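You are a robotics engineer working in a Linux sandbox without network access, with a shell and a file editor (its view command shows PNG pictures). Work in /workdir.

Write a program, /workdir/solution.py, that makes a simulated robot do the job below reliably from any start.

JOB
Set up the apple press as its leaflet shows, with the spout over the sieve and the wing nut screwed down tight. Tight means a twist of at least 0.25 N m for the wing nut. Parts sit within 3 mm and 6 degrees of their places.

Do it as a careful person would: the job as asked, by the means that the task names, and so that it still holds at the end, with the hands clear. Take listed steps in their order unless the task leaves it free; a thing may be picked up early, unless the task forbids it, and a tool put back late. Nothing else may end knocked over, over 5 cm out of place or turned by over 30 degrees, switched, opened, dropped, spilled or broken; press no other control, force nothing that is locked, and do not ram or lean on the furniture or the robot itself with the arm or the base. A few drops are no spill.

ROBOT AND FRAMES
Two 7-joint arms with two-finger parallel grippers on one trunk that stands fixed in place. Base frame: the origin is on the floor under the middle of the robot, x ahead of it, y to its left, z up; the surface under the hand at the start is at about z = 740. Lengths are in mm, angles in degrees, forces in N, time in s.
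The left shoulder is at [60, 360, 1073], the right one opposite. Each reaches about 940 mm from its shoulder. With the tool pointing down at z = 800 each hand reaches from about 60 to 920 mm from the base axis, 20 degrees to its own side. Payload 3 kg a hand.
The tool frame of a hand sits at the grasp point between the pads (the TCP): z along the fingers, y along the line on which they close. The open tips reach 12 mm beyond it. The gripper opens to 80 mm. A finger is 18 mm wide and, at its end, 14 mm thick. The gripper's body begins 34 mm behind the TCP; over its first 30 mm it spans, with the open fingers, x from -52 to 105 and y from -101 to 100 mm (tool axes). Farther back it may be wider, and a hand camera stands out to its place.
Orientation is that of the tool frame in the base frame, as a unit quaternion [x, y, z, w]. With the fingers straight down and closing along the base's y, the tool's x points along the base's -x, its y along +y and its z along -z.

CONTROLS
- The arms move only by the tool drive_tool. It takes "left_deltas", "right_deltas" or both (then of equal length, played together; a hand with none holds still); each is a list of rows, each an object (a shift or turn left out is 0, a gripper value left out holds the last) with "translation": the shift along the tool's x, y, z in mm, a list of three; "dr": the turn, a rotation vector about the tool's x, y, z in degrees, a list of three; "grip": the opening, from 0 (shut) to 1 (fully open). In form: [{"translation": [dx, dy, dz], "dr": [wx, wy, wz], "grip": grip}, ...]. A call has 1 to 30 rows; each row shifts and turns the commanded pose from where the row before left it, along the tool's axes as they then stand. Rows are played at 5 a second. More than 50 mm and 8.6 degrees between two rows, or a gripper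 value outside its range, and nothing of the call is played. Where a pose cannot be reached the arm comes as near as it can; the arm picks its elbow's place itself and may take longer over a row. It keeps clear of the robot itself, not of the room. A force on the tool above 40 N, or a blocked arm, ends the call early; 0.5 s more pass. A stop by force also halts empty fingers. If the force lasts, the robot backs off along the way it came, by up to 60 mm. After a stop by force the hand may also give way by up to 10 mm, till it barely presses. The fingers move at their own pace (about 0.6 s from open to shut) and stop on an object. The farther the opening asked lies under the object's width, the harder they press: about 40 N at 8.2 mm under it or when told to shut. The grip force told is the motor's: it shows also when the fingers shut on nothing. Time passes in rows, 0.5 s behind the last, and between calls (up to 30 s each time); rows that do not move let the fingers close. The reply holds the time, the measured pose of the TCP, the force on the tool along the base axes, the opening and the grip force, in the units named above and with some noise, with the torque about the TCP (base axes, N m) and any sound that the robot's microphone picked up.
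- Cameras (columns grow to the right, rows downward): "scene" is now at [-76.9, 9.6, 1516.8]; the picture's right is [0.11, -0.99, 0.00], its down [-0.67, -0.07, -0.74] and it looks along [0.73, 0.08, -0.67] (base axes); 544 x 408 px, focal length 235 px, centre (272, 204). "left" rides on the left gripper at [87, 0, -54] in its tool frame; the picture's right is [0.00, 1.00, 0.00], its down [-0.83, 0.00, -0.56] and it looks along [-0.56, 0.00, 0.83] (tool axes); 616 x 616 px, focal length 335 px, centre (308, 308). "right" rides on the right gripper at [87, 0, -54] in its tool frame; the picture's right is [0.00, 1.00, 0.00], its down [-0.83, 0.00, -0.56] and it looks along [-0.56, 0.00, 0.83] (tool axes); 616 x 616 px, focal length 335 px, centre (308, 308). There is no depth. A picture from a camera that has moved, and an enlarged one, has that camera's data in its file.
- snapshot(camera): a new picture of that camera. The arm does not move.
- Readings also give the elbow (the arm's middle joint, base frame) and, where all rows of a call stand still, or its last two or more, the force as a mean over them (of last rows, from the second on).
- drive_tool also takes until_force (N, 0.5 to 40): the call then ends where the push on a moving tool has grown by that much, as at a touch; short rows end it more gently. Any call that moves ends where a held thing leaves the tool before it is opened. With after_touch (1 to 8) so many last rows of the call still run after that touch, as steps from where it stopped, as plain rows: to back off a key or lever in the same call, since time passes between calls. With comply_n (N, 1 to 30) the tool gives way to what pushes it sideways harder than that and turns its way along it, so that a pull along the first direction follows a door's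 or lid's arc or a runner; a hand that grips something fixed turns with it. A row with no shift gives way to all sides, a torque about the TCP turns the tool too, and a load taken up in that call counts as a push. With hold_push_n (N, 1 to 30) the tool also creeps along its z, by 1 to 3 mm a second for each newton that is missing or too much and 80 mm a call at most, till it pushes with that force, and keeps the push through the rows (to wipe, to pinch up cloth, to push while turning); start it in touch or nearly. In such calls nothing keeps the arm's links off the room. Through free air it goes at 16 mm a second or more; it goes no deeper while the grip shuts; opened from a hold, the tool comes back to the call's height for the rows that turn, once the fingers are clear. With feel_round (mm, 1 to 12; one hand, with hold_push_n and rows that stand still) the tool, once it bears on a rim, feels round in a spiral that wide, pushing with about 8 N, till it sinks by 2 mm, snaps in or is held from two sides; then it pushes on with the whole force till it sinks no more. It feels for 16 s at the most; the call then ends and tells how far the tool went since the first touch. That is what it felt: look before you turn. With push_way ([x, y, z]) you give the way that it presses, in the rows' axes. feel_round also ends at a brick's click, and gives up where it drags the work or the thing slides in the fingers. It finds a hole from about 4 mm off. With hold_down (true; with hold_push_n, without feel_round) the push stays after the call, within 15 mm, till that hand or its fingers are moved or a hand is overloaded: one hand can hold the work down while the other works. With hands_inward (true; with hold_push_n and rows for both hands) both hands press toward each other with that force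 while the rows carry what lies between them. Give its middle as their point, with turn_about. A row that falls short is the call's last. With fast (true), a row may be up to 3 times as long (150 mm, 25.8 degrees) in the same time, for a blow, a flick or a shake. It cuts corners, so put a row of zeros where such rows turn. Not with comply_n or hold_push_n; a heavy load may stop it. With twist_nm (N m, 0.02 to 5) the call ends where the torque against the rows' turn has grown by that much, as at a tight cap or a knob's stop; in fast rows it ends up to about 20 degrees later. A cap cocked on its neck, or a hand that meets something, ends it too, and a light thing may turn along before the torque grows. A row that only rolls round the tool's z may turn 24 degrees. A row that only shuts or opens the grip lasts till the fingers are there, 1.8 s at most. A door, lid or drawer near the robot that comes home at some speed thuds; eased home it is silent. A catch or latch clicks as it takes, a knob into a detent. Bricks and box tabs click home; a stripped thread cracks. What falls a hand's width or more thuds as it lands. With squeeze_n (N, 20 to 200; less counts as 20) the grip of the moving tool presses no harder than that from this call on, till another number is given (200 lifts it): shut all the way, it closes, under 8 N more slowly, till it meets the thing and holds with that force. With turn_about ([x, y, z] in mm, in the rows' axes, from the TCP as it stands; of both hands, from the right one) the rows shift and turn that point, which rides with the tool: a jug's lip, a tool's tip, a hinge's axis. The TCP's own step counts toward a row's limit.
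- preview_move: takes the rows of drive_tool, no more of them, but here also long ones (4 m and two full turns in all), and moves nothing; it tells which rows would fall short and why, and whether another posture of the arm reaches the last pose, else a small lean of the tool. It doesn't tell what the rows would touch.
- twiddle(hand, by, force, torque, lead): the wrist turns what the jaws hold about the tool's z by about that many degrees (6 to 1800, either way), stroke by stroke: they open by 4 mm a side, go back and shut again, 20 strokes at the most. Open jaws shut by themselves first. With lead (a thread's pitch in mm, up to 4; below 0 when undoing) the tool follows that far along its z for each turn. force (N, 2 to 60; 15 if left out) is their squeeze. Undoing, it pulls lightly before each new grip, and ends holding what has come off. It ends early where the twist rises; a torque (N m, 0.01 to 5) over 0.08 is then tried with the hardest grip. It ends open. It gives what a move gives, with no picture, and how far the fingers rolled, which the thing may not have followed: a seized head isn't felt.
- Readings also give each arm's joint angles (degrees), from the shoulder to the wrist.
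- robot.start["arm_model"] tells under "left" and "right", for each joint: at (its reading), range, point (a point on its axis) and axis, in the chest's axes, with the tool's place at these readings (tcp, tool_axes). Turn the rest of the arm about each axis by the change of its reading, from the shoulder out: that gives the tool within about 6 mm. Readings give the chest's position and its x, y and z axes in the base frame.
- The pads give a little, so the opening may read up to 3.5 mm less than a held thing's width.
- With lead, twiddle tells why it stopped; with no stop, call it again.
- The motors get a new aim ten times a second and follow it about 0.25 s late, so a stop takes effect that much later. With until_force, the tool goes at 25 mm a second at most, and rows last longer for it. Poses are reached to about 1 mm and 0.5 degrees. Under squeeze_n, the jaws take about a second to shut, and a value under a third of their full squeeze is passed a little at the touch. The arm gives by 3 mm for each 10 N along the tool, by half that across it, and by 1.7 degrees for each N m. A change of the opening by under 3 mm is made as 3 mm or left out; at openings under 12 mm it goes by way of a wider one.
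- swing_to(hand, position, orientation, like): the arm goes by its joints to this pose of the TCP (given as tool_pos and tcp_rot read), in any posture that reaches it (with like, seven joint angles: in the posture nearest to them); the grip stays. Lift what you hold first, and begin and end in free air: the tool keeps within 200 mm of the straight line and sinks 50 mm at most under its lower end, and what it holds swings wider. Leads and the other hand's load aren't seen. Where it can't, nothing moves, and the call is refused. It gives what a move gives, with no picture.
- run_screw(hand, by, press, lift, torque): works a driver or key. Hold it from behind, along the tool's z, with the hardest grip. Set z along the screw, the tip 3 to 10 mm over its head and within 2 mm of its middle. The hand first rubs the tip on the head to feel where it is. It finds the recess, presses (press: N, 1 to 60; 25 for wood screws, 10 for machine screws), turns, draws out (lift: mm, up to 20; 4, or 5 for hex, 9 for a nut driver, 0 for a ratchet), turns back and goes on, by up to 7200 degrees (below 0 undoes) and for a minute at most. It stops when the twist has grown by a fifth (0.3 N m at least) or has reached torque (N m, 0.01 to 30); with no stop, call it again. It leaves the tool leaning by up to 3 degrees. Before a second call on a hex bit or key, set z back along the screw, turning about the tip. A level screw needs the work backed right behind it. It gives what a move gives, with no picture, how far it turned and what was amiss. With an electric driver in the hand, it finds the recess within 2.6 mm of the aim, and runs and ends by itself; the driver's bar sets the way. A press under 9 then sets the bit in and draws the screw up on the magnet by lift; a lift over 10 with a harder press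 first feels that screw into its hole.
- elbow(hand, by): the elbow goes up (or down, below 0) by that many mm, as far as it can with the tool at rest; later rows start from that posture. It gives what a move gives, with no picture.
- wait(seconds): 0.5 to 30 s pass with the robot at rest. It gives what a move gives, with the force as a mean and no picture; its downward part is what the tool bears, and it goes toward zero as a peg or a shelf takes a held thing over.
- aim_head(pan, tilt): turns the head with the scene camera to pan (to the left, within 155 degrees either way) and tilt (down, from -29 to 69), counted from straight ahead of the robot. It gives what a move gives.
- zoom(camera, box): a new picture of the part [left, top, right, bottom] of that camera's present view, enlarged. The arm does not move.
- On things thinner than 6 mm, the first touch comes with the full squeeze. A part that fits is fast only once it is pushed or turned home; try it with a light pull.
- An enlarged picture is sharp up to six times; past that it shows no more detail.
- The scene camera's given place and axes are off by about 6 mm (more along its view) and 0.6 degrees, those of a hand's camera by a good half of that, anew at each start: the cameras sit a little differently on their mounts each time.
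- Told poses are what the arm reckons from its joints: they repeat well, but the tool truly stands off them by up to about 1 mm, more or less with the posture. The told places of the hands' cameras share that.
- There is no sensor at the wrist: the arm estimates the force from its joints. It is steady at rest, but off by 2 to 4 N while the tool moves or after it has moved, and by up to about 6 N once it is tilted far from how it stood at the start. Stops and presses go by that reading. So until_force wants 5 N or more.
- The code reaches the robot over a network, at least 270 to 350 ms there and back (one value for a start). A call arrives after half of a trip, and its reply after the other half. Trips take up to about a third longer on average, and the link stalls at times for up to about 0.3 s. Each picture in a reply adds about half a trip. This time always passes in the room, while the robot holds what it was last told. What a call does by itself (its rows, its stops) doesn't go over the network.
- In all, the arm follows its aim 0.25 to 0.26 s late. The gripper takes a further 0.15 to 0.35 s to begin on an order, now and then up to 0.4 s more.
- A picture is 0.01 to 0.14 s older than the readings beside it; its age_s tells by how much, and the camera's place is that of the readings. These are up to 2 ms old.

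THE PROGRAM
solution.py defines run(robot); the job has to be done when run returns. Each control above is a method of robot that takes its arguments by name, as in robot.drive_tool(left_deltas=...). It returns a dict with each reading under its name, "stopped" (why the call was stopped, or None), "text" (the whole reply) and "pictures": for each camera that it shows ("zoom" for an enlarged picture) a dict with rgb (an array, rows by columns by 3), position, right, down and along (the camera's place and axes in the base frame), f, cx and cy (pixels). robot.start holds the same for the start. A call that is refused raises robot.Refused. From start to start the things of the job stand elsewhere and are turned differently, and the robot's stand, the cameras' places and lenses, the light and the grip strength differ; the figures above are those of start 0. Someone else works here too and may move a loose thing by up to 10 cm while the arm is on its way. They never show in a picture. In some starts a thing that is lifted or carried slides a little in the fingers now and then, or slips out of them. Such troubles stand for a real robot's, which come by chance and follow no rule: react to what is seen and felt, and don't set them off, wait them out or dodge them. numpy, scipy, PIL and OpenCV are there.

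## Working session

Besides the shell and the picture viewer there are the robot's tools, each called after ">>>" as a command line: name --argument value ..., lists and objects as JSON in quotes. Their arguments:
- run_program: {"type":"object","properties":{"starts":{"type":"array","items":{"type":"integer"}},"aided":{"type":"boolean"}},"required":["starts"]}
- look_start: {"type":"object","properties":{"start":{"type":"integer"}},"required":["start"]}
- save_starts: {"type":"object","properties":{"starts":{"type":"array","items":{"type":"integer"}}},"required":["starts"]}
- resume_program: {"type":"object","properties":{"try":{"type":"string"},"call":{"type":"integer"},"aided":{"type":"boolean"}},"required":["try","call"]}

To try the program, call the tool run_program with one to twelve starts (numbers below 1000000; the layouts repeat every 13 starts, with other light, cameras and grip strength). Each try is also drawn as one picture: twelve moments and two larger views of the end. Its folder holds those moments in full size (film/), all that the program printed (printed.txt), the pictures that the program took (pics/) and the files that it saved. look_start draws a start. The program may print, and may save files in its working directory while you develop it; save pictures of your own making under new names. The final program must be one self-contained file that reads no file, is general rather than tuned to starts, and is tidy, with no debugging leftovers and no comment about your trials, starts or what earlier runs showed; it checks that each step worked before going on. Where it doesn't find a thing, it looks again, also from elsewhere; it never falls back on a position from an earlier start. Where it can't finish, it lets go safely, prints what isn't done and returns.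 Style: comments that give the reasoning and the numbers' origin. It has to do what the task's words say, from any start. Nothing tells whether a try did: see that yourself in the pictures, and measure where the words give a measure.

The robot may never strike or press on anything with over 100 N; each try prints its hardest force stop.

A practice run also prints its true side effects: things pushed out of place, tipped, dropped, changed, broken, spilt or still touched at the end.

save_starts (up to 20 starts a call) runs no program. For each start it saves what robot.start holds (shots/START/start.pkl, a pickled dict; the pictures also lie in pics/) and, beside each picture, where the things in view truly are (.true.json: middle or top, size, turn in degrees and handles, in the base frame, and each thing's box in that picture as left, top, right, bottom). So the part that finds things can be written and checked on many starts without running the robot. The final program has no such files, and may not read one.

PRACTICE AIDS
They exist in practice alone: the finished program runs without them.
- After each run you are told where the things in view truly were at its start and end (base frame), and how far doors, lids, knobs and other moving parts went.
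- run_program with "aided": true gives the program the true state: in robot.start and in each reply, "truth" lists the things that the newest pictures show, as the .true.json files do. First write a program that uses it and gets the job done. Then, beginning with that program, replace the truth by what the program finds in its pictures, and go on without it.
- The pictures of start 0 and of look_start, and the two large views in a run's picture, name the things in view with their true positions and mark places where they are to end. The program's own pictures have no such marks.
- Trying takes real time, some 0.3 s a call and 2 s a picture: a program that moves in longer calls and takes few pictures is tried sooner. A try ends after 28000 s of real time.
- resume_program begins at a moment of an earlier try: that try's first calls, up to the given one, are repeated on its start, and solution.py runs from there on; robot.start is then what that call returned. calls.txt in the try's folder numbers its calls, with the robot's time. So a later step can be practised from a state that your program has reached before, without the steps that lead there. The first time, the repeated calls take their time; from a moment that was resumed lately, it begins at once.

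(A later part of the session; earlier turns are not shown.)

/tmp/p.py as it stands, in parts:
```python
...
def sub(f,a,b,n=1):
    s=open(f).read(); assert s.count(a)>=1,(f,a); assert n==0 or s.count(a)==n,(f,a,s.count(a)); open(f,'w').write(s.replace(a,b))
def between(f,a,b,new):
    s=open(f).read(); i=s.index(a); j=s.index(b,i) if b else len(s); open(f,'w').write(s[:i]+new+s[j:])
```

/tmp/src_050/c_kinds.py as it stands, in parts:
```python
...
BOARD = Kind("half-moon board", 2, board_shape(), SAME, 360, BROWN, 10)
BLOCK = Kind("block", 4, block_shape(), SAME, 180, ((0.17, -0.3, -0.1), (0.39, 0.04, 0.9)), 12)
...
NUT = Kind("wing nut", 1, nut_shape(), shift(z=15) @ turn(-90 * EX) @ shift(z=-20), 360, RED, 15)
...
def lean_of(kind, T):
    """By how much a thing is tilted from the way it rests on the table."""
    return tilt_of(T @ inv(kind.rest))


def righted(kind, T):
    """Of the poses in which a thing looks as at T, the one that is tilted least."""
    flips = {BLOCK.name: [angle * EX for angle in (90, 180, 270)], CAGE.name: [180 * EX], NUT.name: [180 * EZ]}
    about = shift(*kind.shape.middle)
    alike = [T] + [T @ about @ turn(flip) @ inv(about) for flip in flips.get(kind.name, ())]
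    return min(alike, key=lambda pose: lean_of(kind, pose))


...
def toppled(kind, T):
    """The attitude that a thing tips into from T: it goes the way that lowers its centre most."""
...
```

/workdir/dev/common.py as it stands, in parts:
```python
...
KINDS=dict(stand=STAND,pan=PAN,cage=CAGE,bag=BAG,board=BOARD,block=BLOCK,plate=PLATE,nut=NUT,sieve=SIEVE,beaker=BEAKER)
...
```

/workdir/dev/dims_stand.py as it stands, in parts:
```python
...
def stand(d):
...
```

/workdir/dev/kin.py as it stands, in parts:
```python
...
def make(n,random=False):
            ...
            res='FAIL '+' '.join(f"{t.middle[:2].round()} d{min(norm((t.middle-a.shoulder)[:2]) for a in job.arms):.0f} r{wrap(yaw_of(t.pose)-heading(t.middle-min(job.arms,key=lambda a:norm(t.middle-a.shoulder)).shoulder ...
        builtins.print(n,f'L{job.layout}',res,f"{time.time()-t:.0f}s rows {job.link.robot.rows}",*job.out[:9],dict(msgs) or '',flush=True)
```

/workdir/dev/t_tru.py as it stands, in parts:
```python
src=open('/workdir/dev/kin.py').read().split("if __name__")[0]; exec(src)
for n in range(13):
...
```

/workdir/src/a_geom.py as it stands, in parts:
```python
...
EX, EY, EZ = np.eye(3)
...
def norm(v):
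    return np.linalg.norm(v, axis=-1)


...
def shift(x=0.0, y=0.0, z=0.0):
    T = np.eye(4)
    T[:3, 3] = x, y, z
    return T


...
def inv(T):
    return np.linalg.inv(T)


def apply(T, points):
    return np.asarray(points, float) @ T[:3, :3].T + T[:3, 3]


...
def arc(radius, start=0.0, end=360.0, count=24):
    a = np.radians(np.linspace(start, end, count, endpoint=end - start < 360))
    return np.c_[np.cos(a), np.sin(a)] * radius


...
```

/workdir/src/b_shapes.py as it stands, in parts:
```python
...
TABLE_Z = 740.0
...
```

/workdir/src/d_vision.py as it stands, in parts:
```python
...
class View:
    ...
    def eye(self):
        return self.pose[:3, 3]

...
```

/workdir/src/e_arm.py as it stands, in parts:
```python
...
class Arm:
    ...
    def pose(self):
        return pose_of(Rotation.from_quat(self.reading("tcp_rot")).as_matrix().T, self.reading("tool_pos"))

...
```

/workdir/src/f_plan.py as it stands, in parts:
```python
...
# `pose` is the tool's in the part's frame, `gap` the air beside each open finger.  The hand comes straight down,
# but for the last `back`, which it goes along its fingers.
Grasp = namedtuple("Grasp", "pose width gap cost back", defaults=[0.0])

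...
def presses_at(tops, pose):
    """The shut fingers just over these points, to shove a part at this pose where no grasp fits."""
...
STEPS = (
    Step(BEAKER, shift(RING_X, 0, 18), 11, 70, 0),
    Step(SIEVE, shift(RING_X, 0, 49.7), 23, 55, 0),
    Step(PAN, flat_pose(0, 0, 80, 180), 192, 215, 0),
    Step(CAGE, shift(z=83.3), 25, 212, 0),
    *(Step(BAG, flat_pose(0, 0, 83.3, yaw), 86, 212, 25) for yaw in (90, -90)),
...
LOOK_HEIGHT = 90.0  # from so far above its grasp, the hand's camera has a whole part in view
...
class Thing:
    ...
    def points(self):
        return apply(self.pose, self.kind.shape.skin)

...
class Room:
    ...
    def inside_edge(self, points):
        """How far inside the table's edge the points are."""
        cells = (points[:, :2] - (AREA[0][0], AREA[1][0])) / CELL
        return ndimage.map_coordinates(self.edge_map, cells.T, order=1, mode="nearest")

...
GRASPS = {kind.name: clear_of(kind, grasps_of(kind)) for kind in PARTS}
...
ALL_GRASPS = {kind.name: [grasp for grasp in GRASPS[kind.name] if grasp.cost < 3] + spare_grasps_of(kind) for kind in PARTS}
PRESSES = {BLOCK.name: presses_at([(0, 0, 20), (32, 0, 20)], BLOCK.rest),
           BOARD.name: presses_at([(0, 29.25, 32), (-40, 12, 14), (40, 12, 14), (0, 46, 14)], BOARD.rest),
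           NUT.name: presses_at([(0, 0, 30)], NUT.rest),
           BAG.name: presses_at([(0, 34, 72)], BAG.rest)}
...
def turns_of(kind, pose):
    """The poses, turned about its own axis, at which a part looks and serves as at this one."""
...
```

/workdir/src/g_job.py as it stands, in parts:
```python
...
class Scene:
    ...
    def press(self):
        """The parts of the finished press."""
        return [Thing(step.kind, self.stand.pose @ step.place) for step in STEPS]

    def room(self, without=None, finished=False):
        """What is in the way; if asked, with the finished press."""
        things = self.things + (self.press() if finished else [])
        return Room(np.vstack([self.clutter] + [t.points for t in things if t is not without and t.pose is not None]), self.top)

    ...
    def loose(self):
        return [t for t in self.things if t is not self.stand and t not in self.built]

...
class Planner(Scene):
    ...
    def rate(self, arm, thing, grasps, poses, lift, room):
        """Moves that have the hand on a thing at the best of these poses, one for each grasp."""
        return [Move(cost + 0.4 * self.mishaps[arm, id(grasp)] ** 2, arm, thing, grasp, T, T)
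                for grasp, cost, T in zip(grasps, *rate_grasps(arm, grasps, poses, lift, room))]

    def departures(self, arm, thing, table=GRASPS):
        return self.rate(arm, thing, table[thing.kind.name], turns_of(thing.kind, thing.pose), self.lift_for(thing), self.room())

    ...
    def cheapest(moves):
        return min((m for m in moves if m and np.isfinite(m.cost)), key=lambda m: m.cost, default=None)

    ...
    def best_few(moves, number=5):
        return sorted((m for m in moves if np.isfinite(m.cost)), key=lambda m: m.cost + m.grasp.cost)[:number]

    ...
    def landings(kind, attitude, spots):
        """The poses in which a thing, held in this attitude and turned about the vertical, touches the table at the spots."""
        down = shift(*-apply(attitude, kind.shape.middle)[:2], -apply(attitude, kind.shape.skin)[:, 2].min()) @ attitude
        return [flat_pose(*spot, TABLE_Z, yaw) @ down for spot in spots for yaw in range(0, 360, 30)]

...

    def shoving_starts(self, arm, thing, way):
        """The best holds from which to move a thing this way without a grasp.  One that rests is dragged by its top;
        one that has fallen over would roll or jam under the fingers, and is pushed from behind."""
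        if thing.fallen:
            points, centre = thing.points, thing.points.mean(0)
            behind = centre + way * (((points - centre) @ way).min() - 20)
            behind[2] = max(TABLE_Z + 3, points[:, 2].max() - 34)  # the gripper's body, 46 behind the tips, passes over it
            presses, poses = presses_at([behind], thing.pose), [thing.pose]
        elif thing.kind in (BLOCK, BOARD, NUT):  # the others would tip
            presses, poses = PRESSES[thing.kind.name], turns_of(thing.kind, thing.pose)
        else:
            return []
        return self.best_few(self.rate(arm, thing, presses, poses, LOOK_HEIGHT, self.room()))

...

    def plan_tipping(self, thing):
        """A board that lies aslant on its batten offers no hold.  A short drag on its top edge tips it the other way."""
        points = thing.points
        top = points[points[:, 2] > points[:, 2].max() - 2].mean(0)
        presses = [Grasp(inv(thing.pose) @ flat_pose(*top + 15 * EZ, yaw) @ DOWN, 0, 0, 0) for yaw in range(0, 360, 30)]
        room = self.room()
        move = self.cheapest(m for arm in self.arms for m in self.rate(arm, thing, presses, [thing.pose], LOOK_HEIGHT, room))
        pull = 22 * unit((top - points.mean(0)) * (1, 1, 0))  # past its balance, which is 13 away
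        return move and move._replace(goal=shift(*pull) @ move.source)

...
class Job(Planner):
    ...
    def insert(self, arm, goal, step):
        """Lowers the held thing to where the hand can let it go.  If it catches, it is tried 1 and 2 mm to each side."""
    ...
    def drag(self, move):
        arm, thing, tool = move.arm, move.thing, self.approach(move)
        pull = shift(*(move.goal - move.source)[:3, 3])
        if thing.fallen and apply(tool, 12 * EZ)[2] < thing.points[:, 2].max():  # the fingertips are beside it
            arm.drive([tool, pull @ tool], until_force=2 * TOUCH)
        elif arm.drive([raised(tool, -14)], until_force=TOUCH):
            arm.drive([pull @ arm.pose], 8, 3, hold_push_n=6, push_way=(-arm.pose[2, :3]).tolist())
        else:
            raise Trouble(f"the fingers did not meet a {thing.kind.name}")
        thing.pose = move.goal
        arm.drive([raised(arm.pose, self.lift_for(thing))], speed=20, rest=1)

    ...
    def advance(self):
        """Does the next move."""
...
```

```bash
cd /workdir; cat > dev/kinwedge.py <<'E'
# kinwedge.py first last kinds...   parts that have dropped and lie against the stand's base
__name__='x'; exec(open('/workdir/dev/kin.py').read())
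def wedge(name,n):
    kind=KINDS[name]; k=[s.kind for s in STEPS].index(kind)
    job=make(n); rng=np.random.default_rng(n+100*k)
    for s in STEPS[:k]:
        t=[t for t in job.loose() if t.kind is s.kind][0]; t.pose=job.stand.pose@s.place; job.built.append(t)
    thing=[t for t in job.loose() if t.kind is kind][0]; room=job.room(thing); b=job.stand.middle
    job.things=[t for t in job.things if t is thing or t in job.built or t.kind is not kind]
    for _ in range(300):
        R=np.eye(4); R[:3,:3]=Rotation.random(random_state=rng).as_matrix(); T=righted(kind,toppled(kind,toppled(kind,R)))
        if lean_of(kind,T)<22: T=kind.rest
        way=arc(1.0,count=360)[rng.integers(360)]; j=rng.integers(12); P=job.landings(kind,T,[b[:2]])[j]; pts=apply(P,kind.shape.skin[::2]); st=cKDTree(np.vstack([t.points for t in [job.stand]+job.built]))
        for d in range(260,60,-2):
            if st.query(pts+np.r_[way*d,0])[0].min()<3.5: break
        thing.pose=shift(*way*d)@P
        if room.tree.query(thing.points[::2])[0].min()>1.5 and room.inside_edge(thing.points[::9]).min()>0: return job,thing
    return None,None
if len(sys.argv)>3:
  for name in sys.argv[3:]:
    kind=KINDS[name]; tally=Counter()
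    for n in range(int(sys.argv[1]),int(sys.argv[2])):
        job,thing=wedge(name,n)
        if not job: continue
        job.plan_fetch=lambda:None
        first=f"{lean_of(kind,thing.pose):.0f} y{thing.pose[2,1]:.1f} at{apply(inv(job.stand.pose),thing.middle)[:2].round()} d{min(norm((thing.middle-a.shoulder)[:2]) for a in job.arms):.0f}"; res='many'; t=time.time(); again=0
        for _ in range(9):
            try: job.advance()
            except KeyboardInterrupt: break
            except Trouble as e:
                again+=1
                if again>1 or any(a.held for a in job.arms): res='FAIL '+str(e); break
            if thing in job.built: res='ok'; break
        tally[res[:4]]+=1
        if res!='ok': print(name,n,first,res,f'{time.time()-t:.0f}s',*job.out[:5],flush=True)
    print(name,dict(tally),flush=True)
E
cd dev; (OMP_NUM_THREADS=1 timeout 570 python3 kinwedge.py 0 16 bag nut plate sieve > /tmp/w1.txt 2>&1 &) ; OMP_NUM_THREADS=1 timeout 570 python3 kinwedge.py 0 16 block board pan cage > /tmp/w2.txt 2>&1; sleep 3; cat /tmp/w1.txt /tmp/w2.txt | cut -c1-200
```

```text
bag 3 90 y-1.0 at[140.  27.] d735 FAIL no hand can get at a cage 29s aside-cage@3:l1.2/0.5
bag 5 90 y-1.0 at[149.  35.] d784 FAIL no hand can get at a pulp bag 30s
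bag 6 90 y-1.0 at[135.  99.] d742 FAIL no hand can get at a pulp bag 35s
bag 7 0 y0.0 at[ 10. 117.] d615 FAIL no hand can get at a pulp bag 6s
bag 11 90 y-1.0 at[132.   8.] d737 FAIL no hand can get at a pulp bag 38s
bag {'ok': 11, 'FAIL': 5}
nut 1 90 y-0.0 at[ -3. 102.] d584 FAIL no hand can get at a wing nut 43s
nut 3 90 y-0.0 at[-104.  102.] d484 FAIL no hand can get at a wing nut 67s
nut {'ok': 14, 'FAIL': 2}
plate 3 179 y-0.0 at[130.  11.] d733 FAIL no hand can get at a pressure plate 15s
block {'ok': 16}
board 0 0 y0.0 at[ 140. -102.] d821 FAIL no hand can get at a half-moon board 21s
board 1 138 y0.7 at[114.  97.] d699 many 77s drag-board@6:l2.1/0.1(8s) ->138 drag-board@6:l1.8/0.3(12s) ->138 drag-board@6:l0.7/0.0
board 3 140 y0.6 at[ 76. 106.] d645 many 66s drag-board@6:l2.2/0.3(10s) ->140 drag-board@6:l1.5/0.0 ->140 drag-board@6:l2.0/0.3(13s)
board 6 133 y-0.7 at[  2. 120.] d609 FAIL no hand can get at a half-moon board 110s
board 10 140 y0.6 at[   9. -147.] d703 many 17s drag-board@6:r0.6/0.0 ->140 drag-board@6:r0.2/0.0 ->140 drag-board@6:r0.1/0.0
```

```bash
cd /workdir/src; python3 - <<'E'
import sys; sys.path.insert(0,'/workdir/dev')
from p import *
sub('f_plan.py','''# but for the last `back`, which it goes along its fingers.
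Grasp = namedtuple("Grasp", "pose width gap cost back", defaults=[0.0])''','''# but for the last `back`, which it goes along its fingers.  With no width, the shut fingers are on the part or `beside` it.
Grasp = namedtuple("Grasp", "pose width gap cost back beside", defaults=[0.0, False])''')
between('g_job.py','    def shoving_starts(','    def plan_tipping(','''    def pushing_starts(self, arm, thing, way):
        """The best holds from which to push a thing this way.  It may veer off or tip, so these cost more than a drag."""
        points, centre = thing.points, thing.points.mean(0)
        behind = centre + way * (((points - centre) @ way).min() - 20)
        behind[2] = max(TABLE_Z + 3, points[:, 2].max() - 34)  # the gripper's body, 46 behind the tips, passes over it
        pushes = [press._replace(beside=True) for press in presses_at([behind], thing.pose)]
        return [m._replace(cost=m.cost + 6)
                for m in self.best_few(self.rate(arm, thing, pushes, [thing.pose], LOOK_HEIGHT, self.room()))]

    @staticmethod
    def free_lengths(points, way, room):
        """How far a thing can slide this way, drawing away from its neighbours and staying on the table."""
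        lengths, brink = [], min(30, room.inside_edge(points).min())
        for length in (50, 100, 150):
            gone = np.linspace(0, length, 11)
            air = np.array([room.tree.query(points + way * by)[0].min() for by in gone])
            if (air > np.minimum(8, air[0] - 1.5 + 0.15 * gone)).all() and room.inside_edge(points + way * length).min() >= brink:
                lengths.append(length)
        return lengths

    def plan_drag(self, thing):
        """The cheapest straight drag or push after which a hand can take the thing, or else has it nearer."""
        moves, room, finished = [], self.room(thing), self.room(thing, finished=True)
        points, grasps = thing.points[::3], (ALL_GRASPS if thing.fallen else GRASPS)[thing.kind.name]
        if points[:, 2].min() > TABLE_Z + 4:
            return None
        # What is tall or has fallen over would tip, roll or jam under the fingers, and is not dragged by its top.
        low = thing.kind in (BLOCK, BOARD, NUT) and not thing.fallen
        on_top = {arm: self.best_few(self.departures(arm, thing, PRESSES)) if low else [] for arm in self.arms}
        for way in np.c_[arc(1.0, count=20), np.zeros(20)]:
            lengths = self.free_lengths(points, way, room)
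            for arm in self.arms if lengths else ():
                starts = on_top[arm] or self.pushing_starts(arm, thing, way)
                for length in lengths:
                    poses = [shift(*way * length * part) for part in (0.33, 0.67, 1)]
                    move = next((m for m in starts if all(
                        self.cheapest(self.rate(arm, thing, [m.grasp], [T @ m.source], LOOK_HEIGHT, room)) for T in poses)), None)
                    if move:
                        goal = poses[-1] @ move.source
                        after = self.rate(arm, thing, grasps, turns_of(thing.kind, goal), LOOK_HEIGHT, finished)
                        off_reach = abs(norm((goal[:3, 3] - arm.shoulder)[:2]) - 600)
                        after = min(20 + off_reach / 50, *(m.cost + m.grasp.cost for m in after))
                        moves.append(move._replace(cost=move.cost + after + length / 100, goal=goal))
        return self.cheapest(moves)

''')
sub('g_job.py','''        if thing.fallen and apply(tool, 12 * EZ)[2] < thing.points[:, 2].max():  # the fingertips are beside it
''','''        if move.grasp.beside:
''')
E
cat /workdir/dev/p.py; sed -n '/def plan_drag/,/def handiest/p' g_job.py | tail -16
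cd ../dev; python3 - <<'E'
s=open('kinwedge.py').read()
s=s.replace("            if thing in job.built: res='ok'; break\n","            if thing in job.built or kind is BOARD and not job.move.grasp.width and abs(norm((job.move.goal-job.move.source)[:3,3])-22)<.1: res='ok'; break\n")
s=s.replace("if res!='ok': print","if res!='ok' or len(job.out)>5 or time.time()-t>60: print")
open('kinwedge.py','w').write(s)
E
(OMP_NUM_THREADS=1 timeout 1700 python3 kinwedge.py 0 16 bag nut plate sieve > /tmp/w1.txt 2>&1 &) ; (OMP_NUM_THREADS=1 timeout 1700 python3 kinwedge.py 0 16 board block pan cage > /tmp/w2.txt 2>&1 &); sleep 560; cat /tmp/w1.txt /tmp/w2.txt | cut -c1-200
```

```text
import re
def sub(f,a,b,n=1):
    s=open(f).read(); assert s.count(a)>=1,(f,a); assert n==0 or s.count(a)==n,(f,a,s.count(a)); open(f,'w').write(s.replace(a,b))
def between(f,a,b,new):
    s=open(f).read(); i=s.index(a); j=s.index(b,i) if b else len(s); open(f,'w').write(s[:i]+new+s[j:])
                        off_reach = abs(norm((goal[:3, 3] - arm.shoulder)[:2]) - 600)
                        after = min(20 + off_reach / 50, *(m.cost + m.grasp.cost for m in after))
                        moves.append(move._replace(cost=move.cost + after + length / 100, goal=goal))
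        return self.cheapest(moves)

    def plan_tipping(self, thing):
        """A board that lies aslant on its batten offers no hold.  A short drag on its top edge tips it the other way."""
        points = thing.points
        top = points[points[:, 2] > points[:, 2].max() - 2].mean(0)
        presses = [Grasp(inv(thing.pose) @ flat_pose(*top + 15 * EZ, yaw) @ DOWN, 0, 0, 0) for yaw in range(0, 360, 30)]
        room = self.room()
        move = self.cheapest(m for arm in self.arms for m in self.rate(arm, thing, presses, [thing.pose], LOOK_HEIGHT, room))
        pull = 22 * unit((top - points.mean(0)) * (1, 1, 0))  # past its balance, which is 13 away
        return move and move._replace(goal=shift(*pull) @ move.source)

    def handiest_starts(self, thing):
bag 2 90 y-1.0 at[-192.   79.] d793 FAIL no hand can get at a pulp bag 108s drag-bag@4:l32.3/0.8(11s) ->90 drag-bag@4:l32.6/0.8(11s) ->90 drag-bag@4:r33.2/1.0(20s)
bag 3 90 y-1.0 at[140.  27.] d735 many 115s drag-bag@4:l30.3/0.5(7s) ->90 drag-bag@4:l30.9/0.1(14s) ->90 drag-bag@4:r30.5/0.3(17s)
bag 5 90 y-1.0 at[149.  35.] d784 many 82s drag-bag@4:l31.6/0.3(7s) ->90 drag-bag@4:r31.5/0.1(9s) ->90 drag-bag@4:l31.7/0.1(9s)
bag 11 90 y-1.0 at[132.   8.] d737 FAIL no hand can get at a pulp bag 23s
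bag {'ok': 12, 'FAIL': 2, 'many': 2}
nut 1 90 y-0.0 at[ -3. 102.] d584 FAIL no hand can get at a wing nut 43s
nut 3 90 y-0.0 at[-104.  102.] d484 FAIL no hand can get at a wing nut 59s
board 1 138 y0.7 at[114.  97.] d699 ok 79s drag-board@6:l8.0/0.1(13s) ->138 drag-board@6:l7.8/0.3(20s) ->138 drag-board@6:l8.0/0.3(23s)
board {'ok': 16}
block {'ok': 16}
pan 1 179 y-0.0 at[ 170. -102.] d781 many 51s aside-block@2:r0.1/0.0(11s) drag-pan@2:r30.9/0.0 ->179 aside-board@2:l1.1/0.4(7s) drag-pan@2:r31.8/0.8
```

```bash
cd /workdir; ls src dev dev/keep; wc -l src/*.py; cat /tmp/w1.txt /tmp/w2.txt | tail -100; ps aux | grep python | head
```

```text
dev:
bagcal.py
build.py
cal.pkl
common.py
crop.py
dims_fing.py
dims_parts.py
dims_stand.py
dims_stand2.py
dry.py
edges.py
endcheck.py
endchk.py
fit0.py
keep
kin.py
kinfall.py
kinwedge.py
lg.py
lib0.py
mk.sh
mont.py
off.py
p.py
pv.py
showfind.py
slides.py
t.py
t_bag.py
t_bagstat.py
t_bagstat2.py
t_blk.py
t_blk2.py
t_clutter.py
t_det.py
t_end.py
t_end2.py
t_find.py
t_grip.py
t_loc.py
t_plan.py
t_sag.py
t_scr.py
t_st.py
t_still.py
t_tru.py
t_twist.py
t_wide.py
t_zig.py
trace.py
why.py
x_drop.py
x_log.py
x_nut.py
x_one.py
x_run.py
x_survey.py
x_t.py

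dev/keep:
final_061.py

src:
a_geom.py
b_shapes.py
c_kinds.py
d_vision.py
e_arm.py
f_plan.py
g_job.py
   234 src/a_geom.py
   112 src/b_shapes.py
    54 src/c_kinds.py
   430 src/d_vision.py
   210 src/e_arm.py
   298 src/f_plan.py
   978 src/g_job.py
  2316 total
bag 2 90 y-1.0 at[-192.   79.] d793 FAIL no hand can get at a pulp bag 108s drag-bag@4:l32.3/0.8(11s) ->90 drag-bag@4:l32.6/0.8(11s) ->90 drag-bag@4:r33.2/1.0(20s)
bag 3 90 y-1.0 at[140.  27.] d735 many 115s drag-bag@4:l30.3/0.5(7s) ->90 drag-bag@4:l30.9/0.1(14s) ->90 drag-bag@4:r30.5/0.3(17s)
bag 5 90 y-1.0 at[149.  35.] d784 many 82s drag-bag@4:l31.6/0.3(7s) ->90 drag-bag@4:r31.5/0.1(9s) ->90 drag-bag@4:l31.7/0.1(9s)
bag 11 90 y-1.0 at[132.   8.] d737 FAIL no hand can get at a pulp bag 23s
bag {'ok': 12, 'FAIL': 2, 'many': 2}
nut 1 90 y-0.0 at[ -3. 102.] d584 FAIL no hand can get at a wing nut 43s
nut 3 90 y-0.0 at[-104.  102.] d484 FAIL no hand can get at a wing nut 59s
board 1 138 y0.7 at[114.  97.] d699 ok 79s drag-board@6:l8.0/0.1(13s) ->138 drag-board@6:l7.8/0.3(20s) ->138 drag-board@6:l8.0/0.3(23s)
board {'ok': 16}
block {'ok': 16}
pan 1 179 y-0.0 at[ 170. -102.] d781 many 51s aside-block@2:r0.1/0.0(11s) drag-pan@2:r30.9/0.0 ->179 aside-board@2:l1.1/0.4(7s) drag-pan@2:r31.8/0.8
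agent    15656  0.0  0.0   7696  3244 ?        S    06:38   0:00 timeout 1700 python3 kinwedge.py 0 16 bag nut plate sieve
agent    15658  0.0  0.0   7696  3212 ?        S    06:38   0:00 timeout 1700 python3 kinwedge.py 0 16 board block pan cage
agent    15684  0.0  0.0   4320  2628 ?        S    06:48   0:00 grep python
```

```bash
cd /workdir; cat src/f_plan.py
```

```text
# ======================================================================================
# Grasps, the leaflet's steps, and the choice of hand, grasp and route.
# ======================================================================================
# `pose` is the tool's in the part's frame, `gap` the air beside each open finger.  The hand comes straight down,
# but for the last `back`, which it goes along its fingers.  With no width, the shut fingers are on the part or `beside` it.
Grasp = namedtuple("Grasp", "pose width gap cost back beside", defaults=[0.0, False])


def backed(T, back, lift=0.0):
    return raised(T @ shift(z=-back), lift)


def pinch(x, y, tips, angle, lean, width, cost=0.0, gap=5.0, floor=3.0):
    """A grasp from above with the pads' middle over (x, y) and the fingertips at the height `tips`, but their
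    corners not under `floor`.  The camera is toward `angle`, and the hand leans away from it."""
    T = turn((angle - 180) * EZ) @ turn(lean * EY) @ DOWN
    tips = max(tips, floor + 8.75 * abs(T[2, 0]))  # a finger is 17.5 wide and reaches 12 beyond the TCP
    T[:3, 3] = x - 3 * T[0, 2], y - 3 * T[1, 2], tips - 12 * T[2, 2]
    return Grasp(T, width, gap, cost + (lean / 60) ** 2)


def opening_for(grasp):
    return min(grasp.width + 2 * grasp.gap, FULL_OPENING)


def grasps_of(kind):
    """The ways to hold a part.  Beside the spindle only some leave room for the gripper's body (202 long, 38 thick):
    the planner finds out which.  Costly ones hold less well and serve to bring a part within reach."""
    leans, both = (-40, -30, -15, 0, 15, 25, 35, 45), (0, 180)
    if kind is BEAKER:
        return [pinch(0, 0, 35, 0, lean, 56) for lean in leans]
    if kind is SIEVE:  # by the collar, above the beaker's rim
        return [pinch(0, 0, 19.5, 0, lean, 58) for lean in leans]
    if kind is PLATE:
        return [pinch(0, 0, 0, 0, lean, 30, floor=9) for lean in leans]
    if kind is CAGE:  # by the wall; the body has to lean past the spindle and still clear the rim
        return [pinch(58.8, side * -2, 69, side * 90, lean, 8, gap=7) for side in (1, -1) for lean in (42, 48)]
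    if kind is PAN:  # by the rim between the lugs; by the spout, its weight may turn it between the pads
        return [pinch(*arc(75.3, at, at, 1)[0], 0, at + side, lean, 3.3, gap=6, floor=6)
                for at in (70, 90, 110, 160, 180, 200, 250, 270, 290) for side in (90, -90) for lean in (0, 25, 40, 47)]
    if kind is BAG:  # from the flat side to the round one, or else by a tip, with one finger in the notch
        return ([pinch(x, 25.7, 0, angle, lean, 48, 0.01 * abs(x), floor=58)
                 for x in (-27, -23, 23, 27) for angle in both for lean in leans] +
                [pinch(x, y, 54, side * 90, side * lean, 41.5, 3.0, gap=3.9)
                 for x in (-31.7, 31.7) for side in (1, -1) for lean, y in ((15, -5), (28, -5.5), (42, -6))])
    if kind is BOARD:  # by the batten, across or end to end
        return ([pinch(x, 29.25, 0, angle, lean, 16, 0.01 * abs(x), floor=16.5)
                 for x in (-24, 0, 24) for angle in both for lean in leans] +
                [pinch(0, 29.25, 0, angle, lean, 68, 0.2, floor=16.5) for angle in (90, -90) for lean in leans])
    if kind is BLOCK:
        return [pinch(x, 0, 0, 0, lean, 20, 0.01 * abs(x), gap=4.5) for x in (-32, -26, 0, 26, 32) for lean in leans]
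    # The nut lies on its side.  A wing is taken from its sloping lower edge to the corner opposite (19.4 degrees
    # off the axis), which leaves the hole free.
    lying = [pinch(side * 30.7, 7.15, 6.5, angle + side * 19.4, lean, 27) for side in (1, -1) for angle in both for lean in leans]
    return [grasp._replace(pose=inv(NUT.rest) @ grasp.pose) for grasp in lying]


def spare_grasps_of(kind):
    """Grasps from all sides, for a part that has fallen over."""
    def all_round(point, axis, width, gap=4.0):
        closing = pose_of([np.roll(axis, -1), axis, np.roll(axis, 1)], point)
        return [Grasp(closing @ turn(angle * EY) @ turn(roll * EZ) @ shift(z=-3), width, gap, 1.0, 45.0)
                for angle in range(0, 360, 15) for roll in ((0, 180) if kind.period else (0,))]

    lines = {
        BEAKER.name: [((0, 0, z), EY, 56) for z in (15, 25, 35)],
        SIEVE.name: [((0, 0, 22), EY, 58), ((0, 0, 3), EY, 47)],
        PAN.name: [((89, 0, z), EY, 24) for z in (7, 15)] + [((x, y, 14), axis, 3.3, 6.0) for x, y, axis in
                                                             ((0, 75.3, EY), (0, -75.3, EY), (-75.3, 0, EX))],
        CAGE.name: [((58.8, 0, z), EX, 8) for z in (6, 74)],
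        BAG.name: [((x, 25.7, z), EY, 48) for x in (-25, 25) for z in (14, 36, 58)] +
                  [((0, y, 36), EZ, 72) for y in (22, 38)],
        BOARD.name: [((x, 25, 7), EY, 48) for x in (-25, 25)] + [((x, y, 7), EZ, 14) for x, y in ((-44, 10), (0, 48), (44, 10))] +
                    [((x, 29.25, 25), EY, 16) for x in (-24, 24)] + [((0, y, 25.7), EX, 68) for y in (21, 37.5)],
        BLOCK.name: [((x, 0, 10), axis, 20) for x in (0, 32) for axis in (EY, EZ)],
        PLATE.name: [((0, 0, 2.5), EY, 76, 2.0), ((0, 0, 14), EY, 30), ((28, 0, 3), EZ, 6)],
        NUT.name: [((0, 0, z), EY, 30) for z in (12, 22)] + [((x, 0, 27), EY, 7.2) for x in (-31, 31)] +
                  [((0, 0, -2), EX, 30), ((0, 0, 15), EZ, 30)],
    }
    return [grasp for line in lines[kind.name] for grasp in all_round(*line)]


def presses_at(tops, pose):
    """The shut fingers just over these points, to shove a part at this pose where no grasp fits."""
    leans = [(0, 0), *itertools.product((20, 32, 44), (0, -30, 30)), *itertools.product((20, 32), (-60, 60)), (20, 90), (20, -90)]
    presses = []
    for top, angle, (lean, roll) in itertools.product(tops, range(0, 360, 15), leans):
        T = turn(angle * EZ) @ turn(lean * EY) @ DOWN @ turn(roll * EZ)
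        lowest = np.r_[-np.sign(T[2, :2].round(6)) * (8.75, 14), 12]  # the fingertips' face, edge or corner that touches
        T[:3, 3] = top + 2 * EZ - apply(T, lowest)
        presses.append(Grasp(inv(pose) @ T, 0, 0, (lean / 60) ** 2 + abs(roll) / 60))
    return presses


# The leaflet's steps, part by part.  `place` is in the stand's frame; the heights add up from the parts' sizes.  `entry`
# is how far above its place a part is still clear of what it has to go into, `over` of everything.  A bag ends 8 below
# the cage's rim, where no finger fits, and so slides the last `drop` by itself.  The nut slips 9 onto the spindle
# before its thread takes.
Step = namedtuple("Step", "kind place entry over drop")
STEPS = (
    Step(BEAKER, shift(RING_X, 0, 18), 11, 70, 0),
    Step(SIEVE, shift(RING_X, 0, 49.7), 23, 55, 0),
    Step(PAN, flat_pose(0, 0, 80, 180), 192, 215, 0),
    Step(CAGE, shift(z=83.3), 25, 212, 0),
    *(Step(BAG, flat_pose(0, 0, 83.3, yaw), 86, 212, 25) for yaw in (90, -90)),
    *(Step(BOARD, flat_pose(0, 0, 155.2, yaw), 20, 140, 0) for yaw in (90, -90)),
    *(Step(BLOCK, shift(0, y, 187.2), 8, 108, 0) for y in (23, -23)),
    *(Step(BLOCK, flat_pose(x, 0, 207.2, 90), 8, 88, 0) for x in (23, -23)),
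    Step(PLATE, shift(z=227.2), 44, 68, 0),
    Step(NUT, shift(z=257), 15, 39, 0),
)
LOOK_HEIGHT = 90.0  # from so far above its grasp, the hand's camera has a whole part in view
HOVER = 45.0  # from so far above the table, a carried part is lowered by touch
BACK_OFF = 50.0  # a hand that points sideways leaves a part backward, by so much


class Thing:
    def __init__(self, kind, pose=None):
        self.kind, self.pose = kind, pose

    @property
    def points(self):
        return apply(self.pose, self.kind.shape.skin)

    @property
    def middle(self):
        return apply(self.pose, self.kind.shape.middle)

    @property
    def fallen(self):
        return slant(self.kind, self.pose) > FALLEN


def over_table(T, boxes):
    """How high each of these boxes, in the frame T, is above the table."""
    return (boxes * T[2, :3]).min(1).sum(1) + T[2, 3] - TABLE_Z


class Room:
    """What is in the way, as points, and the cells of the table top."""

    def __init__(self, points, top=None):
        self.points, self.tree, self.top = points, cKDTree(points), top

    @cached_property
    def edge_map(self):
        inside = ndimage.distance_transform_edt(np.pad(self.top, 1))[1:-1, 1:-1]
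        return CELL * (inside - ndimage.distance_transform_edt(~self.top))

    def inside_edge(self, points):
        """How far inside the table's edge the points are."""
        cells = (points[:, :2] - (AREA[0][0], AREA[1][0])) / CELL
        return ndimage.map_coordinates(self.edge_map, cells.T, order=1, mode="nearest")

    def around_hand(self, T, opening):
        """The air (mm) around the fingers and around the rest of the gripper."""
        boxes = hand_boxes(opening)
        near = self.points[self.tree.query_ball_point(apply(T, (15, 0, -50)), 175)]
        local = apply(inv(T), near)[:, None]
        air = norm(np.maximum(np.maximum(boxes[:, 0] - local, local - boxes[:, 1]), 0)).min(0, initial=60.0)
        air = np.minimum(air, over_table(T, boxes))
        return air[6:].min(), air[:6].min()

    def air_on_way(self, T, grasp, lift):
        """The least air around the fingers and the gripper on the way to this grasp at T from `lift` above,
        or None if it is too little."""
        way = [backed(T, back) for back in np.arange(0, grasp.back, 10)]
        way += [backed(T, grasp.back, height) for height in [h for h in (0, 12, 30, 55, 85, 120, 160) if h < lift] + [lift]]
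        fingers, body = np.inf, np.inf
        for pose in way:
            fingers, body = np.minimum((fingers, body), self.around_hand(pose, opening_for(grasp)))
            if fingers < 0.8 or body < 3:
                return None
        return fingers, body

    def around_arm(self, arm, q):
        middles, radii = arm.spheres(q)
        return (np.minimum(self.tree.query(middles)[0], middles[..., 2] - TABLE_Z) - radii).min(1)

    def around_points(self, points):
        return min(self.tree.query(points, distance_upper_bound=60)[0].min(), points[:, 2].min() - TABLE_Z)


def clear_of(kind, grasps):
    """Those grasps with which the hand can come straight down on a resting part without touching it."""
    rest = raised(kind.rest, TABLE_Z)
    room = Room(apply(rest, kind.shape.skin))
    return [grasp for grasp in grasps if room.air_on_way(rest @ grasp.pose, grasp, LOOK_HEIGHT)]


GRASPS = {kind.name: clear_of(kind, grasps_of(kind)) for kind in PARTS}
# The hold in a bag's notch is too shallow to pull on.
ALL_GRASPS = {kind.name: [grasp for grasp in GRASPS[kind.name] if grasp.cost < 3] + spare_grasps_of(kind) for kind in PARTS}
PRESSES = {BLOCK.name: presses_at([(0, 0, 20), (32, 0, 20)], BLOCK.rest),
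           BOARD.name: presses_at([(0, 29.25, 32), (-40, 12, 14), (40, 12, 14), (0, 46, 14)], BOARD.rest),
           NUT.name: presses_at([(0, 0, 30)], NUT.rest),
           BAG.name: presses_at([(0, 34, 72)], BAG.rest)}
# To slide the cage, its wall is taken square to the middle, or it would swivel as the pads close; if need be, above the bags.
RIM_HOLDS = [pinch(58.8, side * -0.4, tips, side * 90, lean, 8, cost, gap=7)
             for tips, cost in ((69, 0.0), (80, 3.0)) for side in (1, -1) for lean in (44, 48)]


def turns_of(kind, pose):
    """The poses, turned about its own axis, at which a part looks and serves as at this one."""
    if kind is NUT:
        angles = np.arange(0, 360, 15) if np.array_equal(pose[2, :3].round(3), EZ) else [0]
    else:
        angles = np.arange(0, 360, kind.period or 15)
    return [pose @ turn(angle * EZ) for angle in angles]


def rate_grasps(arm, grasps, poses, lift, room):
    """For each grasp: the least cost of having the hand on a part at one of these poses, and up to `lift` above it
    (inf if it can't be had), and the pose at which that cost is met."""
    tools = np.array(poses)[None] @ np.array([grasp.pose for grasp in grasps])[:, None]
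    above = raised(tools @ np.array([shift(z=-grasp.back) for grasp in grasps])[:, None], lift)
    costs = np.full(tools.shape[:2], np.inf)
    # The lower the hand is, the less it can lean before the gripper's body lies on the table.
    likely = tools[..., 2, 2] < np.interp(tools[..., 2, 3] - TABLE_Z, (30, 150), (-0.49, 0.3))
    likely &= (norm(tools[..., :2, 3] - arm.shoulder[:2]) < 930) & (arm.sign * tools[..., 1, 3] > -280)  # off the other hand
    if likely.any():
        stages = [tools[likely], above[likely]]
        if stages[0][:, 2, 2].max() > -0.49:
            stages.append(stages[1] @ shift(z=-BACK_OFF))
        q, strain = arm.chain.postures(np.concatenate(stages))
        low, high = np.split(q, len(stages))[:2]
        air = np.min([room.around_arm(arm, low + wrap(high - low) * part) for part in (0, 0.5, 1)], 0)
        cramp = np.where(air < arm.margin, np.inf, 2 * np.maximum(0, 1 - air / 50) ** 2)
        costs[likely] = strain.reshape(len(stages), -1).max(0) + cramp
    best, best_pose = np.full(len(grasps), np.inf), [poses[0]] * len(grasps)
    for i, grasp in enumerate(grasps):
        for j in np.argsort(costs[i]):
            if costs[i, j] >= best[i]:
                break
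            air = room.air_on_way(tools[i, j], grasp, lift)
            cost = costs[i, j] + max(0, 1 - air[0] / 3) ** 2 + 2 * max(0, 1 - air[1] / 16) ** 2 if air else np.inf
            if cost < best[i]:
                best[i], best_pose[i] = cost, poses[j]
    return best, best_pose


def sweep(A, B, laps=0, bow=(0.0, 0.0, 0.0)):
    """Poses from A to B, a row apart, off the straight line by `bow` in the middle.
    What turns about the vertical does so the short way round, plus `laps`."""
    quaternion = Rotation.from_matrix((B @ inv(A))[:3, :3]).as_quat()
    twist = wrap(2 * np.degrees(np.arctan2(quaternion[2], quaternion[3]))) + 360 * laps
    swing, move, bow = rotvec_of(turn(-twist * EZ) @ B @ inv(A)), B[:3, 3] - A[:3, 3], np.array(bow)
    count = int(max(np.hypot(twist, norm(swing)) / 7.9, np.hypot(norm(move), np.pi * norm(bow)) / 40)) + 1
    poses = []
    for part in np.arange(1, count + 1) / count:
        T = turn(part * twist * EZ) @ turn(part * swing) @ A
        T[:3, 3] = A[:3, 3] + part * move + np.sin(np.pi * part) * bow
        poses.append(T)
    return poses


def find_route(arm, start, q7, goal, opening, room, load=None):
    """Poses that take the hand up, across and down to the goal, or None.  `load` are the points of a held part in
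    the tool's frame."""
    def air_at(T):
        return min(*room.around_hand(T, opening), np.inf if load is None else room.around_points(apply(T, load)))

    def roomy(T, ends):
        """The way across keeps 22 mm of air, since the arm lags and cuts corners; toward a tighter end, down to 8."""
        return air_at(T) > min(22, *(max(8, air - 1) + 0.15 * norm(difference(T, end) * (1, 1, 1, 2, 2, 2)) for end, air in ends))

    def cost(way):
        """Low and short ways come first, and those from which a load that slips would stay on the table."""
        height, bow = way
        risk = 0.0
        if load is not None:
            parts, (a, b) = np.linspace(0, 1, 9)[:, None], (apply(T, load.mean(0)) for T in (start, goal))
            inside = room.inside_edge(a + parts * (b - a) + np.sin(np.pi * parts) * bow)
            risk = np.maximum(np.minimum(120, inside[0] + parts[:, 0] * (inside[-1] - inside[0])) - inside, 0).max()
        return height + 0.6 * norm(bow) + bow[2] / 4 + 8 * risk

    heights = {max(TABLE_Z + z, min(start[2, 3], goal[2, 3])) for z in (0, 95, 130, 190, 260, 330, 400)}
    # A bow toward the shoulder gets round the spindle and keeps a leaning hand within reach; one upward gets over it.
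    inward = unit((arm.shoulder - (start + goal)[:3, 3] / 2) * (1, 1, 0))
    aside = unit(np.cross(EZ, goal[:3, 3] - start[:3, 3]))
    bows = [pull * inward + hump * EZ for pull in (0, 130, 260) for hump in (0, 90)] + [by * aside for by in (-160, -80, 80, 160)]
    for height, bow in sorted(itertools.product(heights, bows), key=cost):
        A, B = (raised(T, max(0.0, height - T[2, 3])) for T in (start, goal))
        ends = [(T, air_at(T)) for T in (A, B)]
        for laps in (0, -1, 1) if min(air for _, air in ends) > 8 else ():
            up, across, down = sweep(start, A), sweep(A, B, laps, bow), sweep(B, goal)
            if not all(roomy(T, ends) for T in across) or not all(min(room.around_hand(T, opening)) > 0.5 for T in down):
                continue
            way = up + across + down
            q, strain = arm.chain.postures(np.array(way))
            q[:, 6] = np.unwrap(np.r_[q7, q[:, 6]], period=360)[1:]
            if q[len(up):, 6].min() < arm.chain.low[6] + 6 or q[len(up):, 6].max() > arm.chain.high[6] - 6:
                continue
            smooth = np.abs(np.diff(q, axis=0)).max() < 40
            if smooth and np.isfinite(strain[len(up):]).all() and room.around_arm(arm, q[len(up):]).min() > arm.margin - 5:
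                return way
            break
    return None
```

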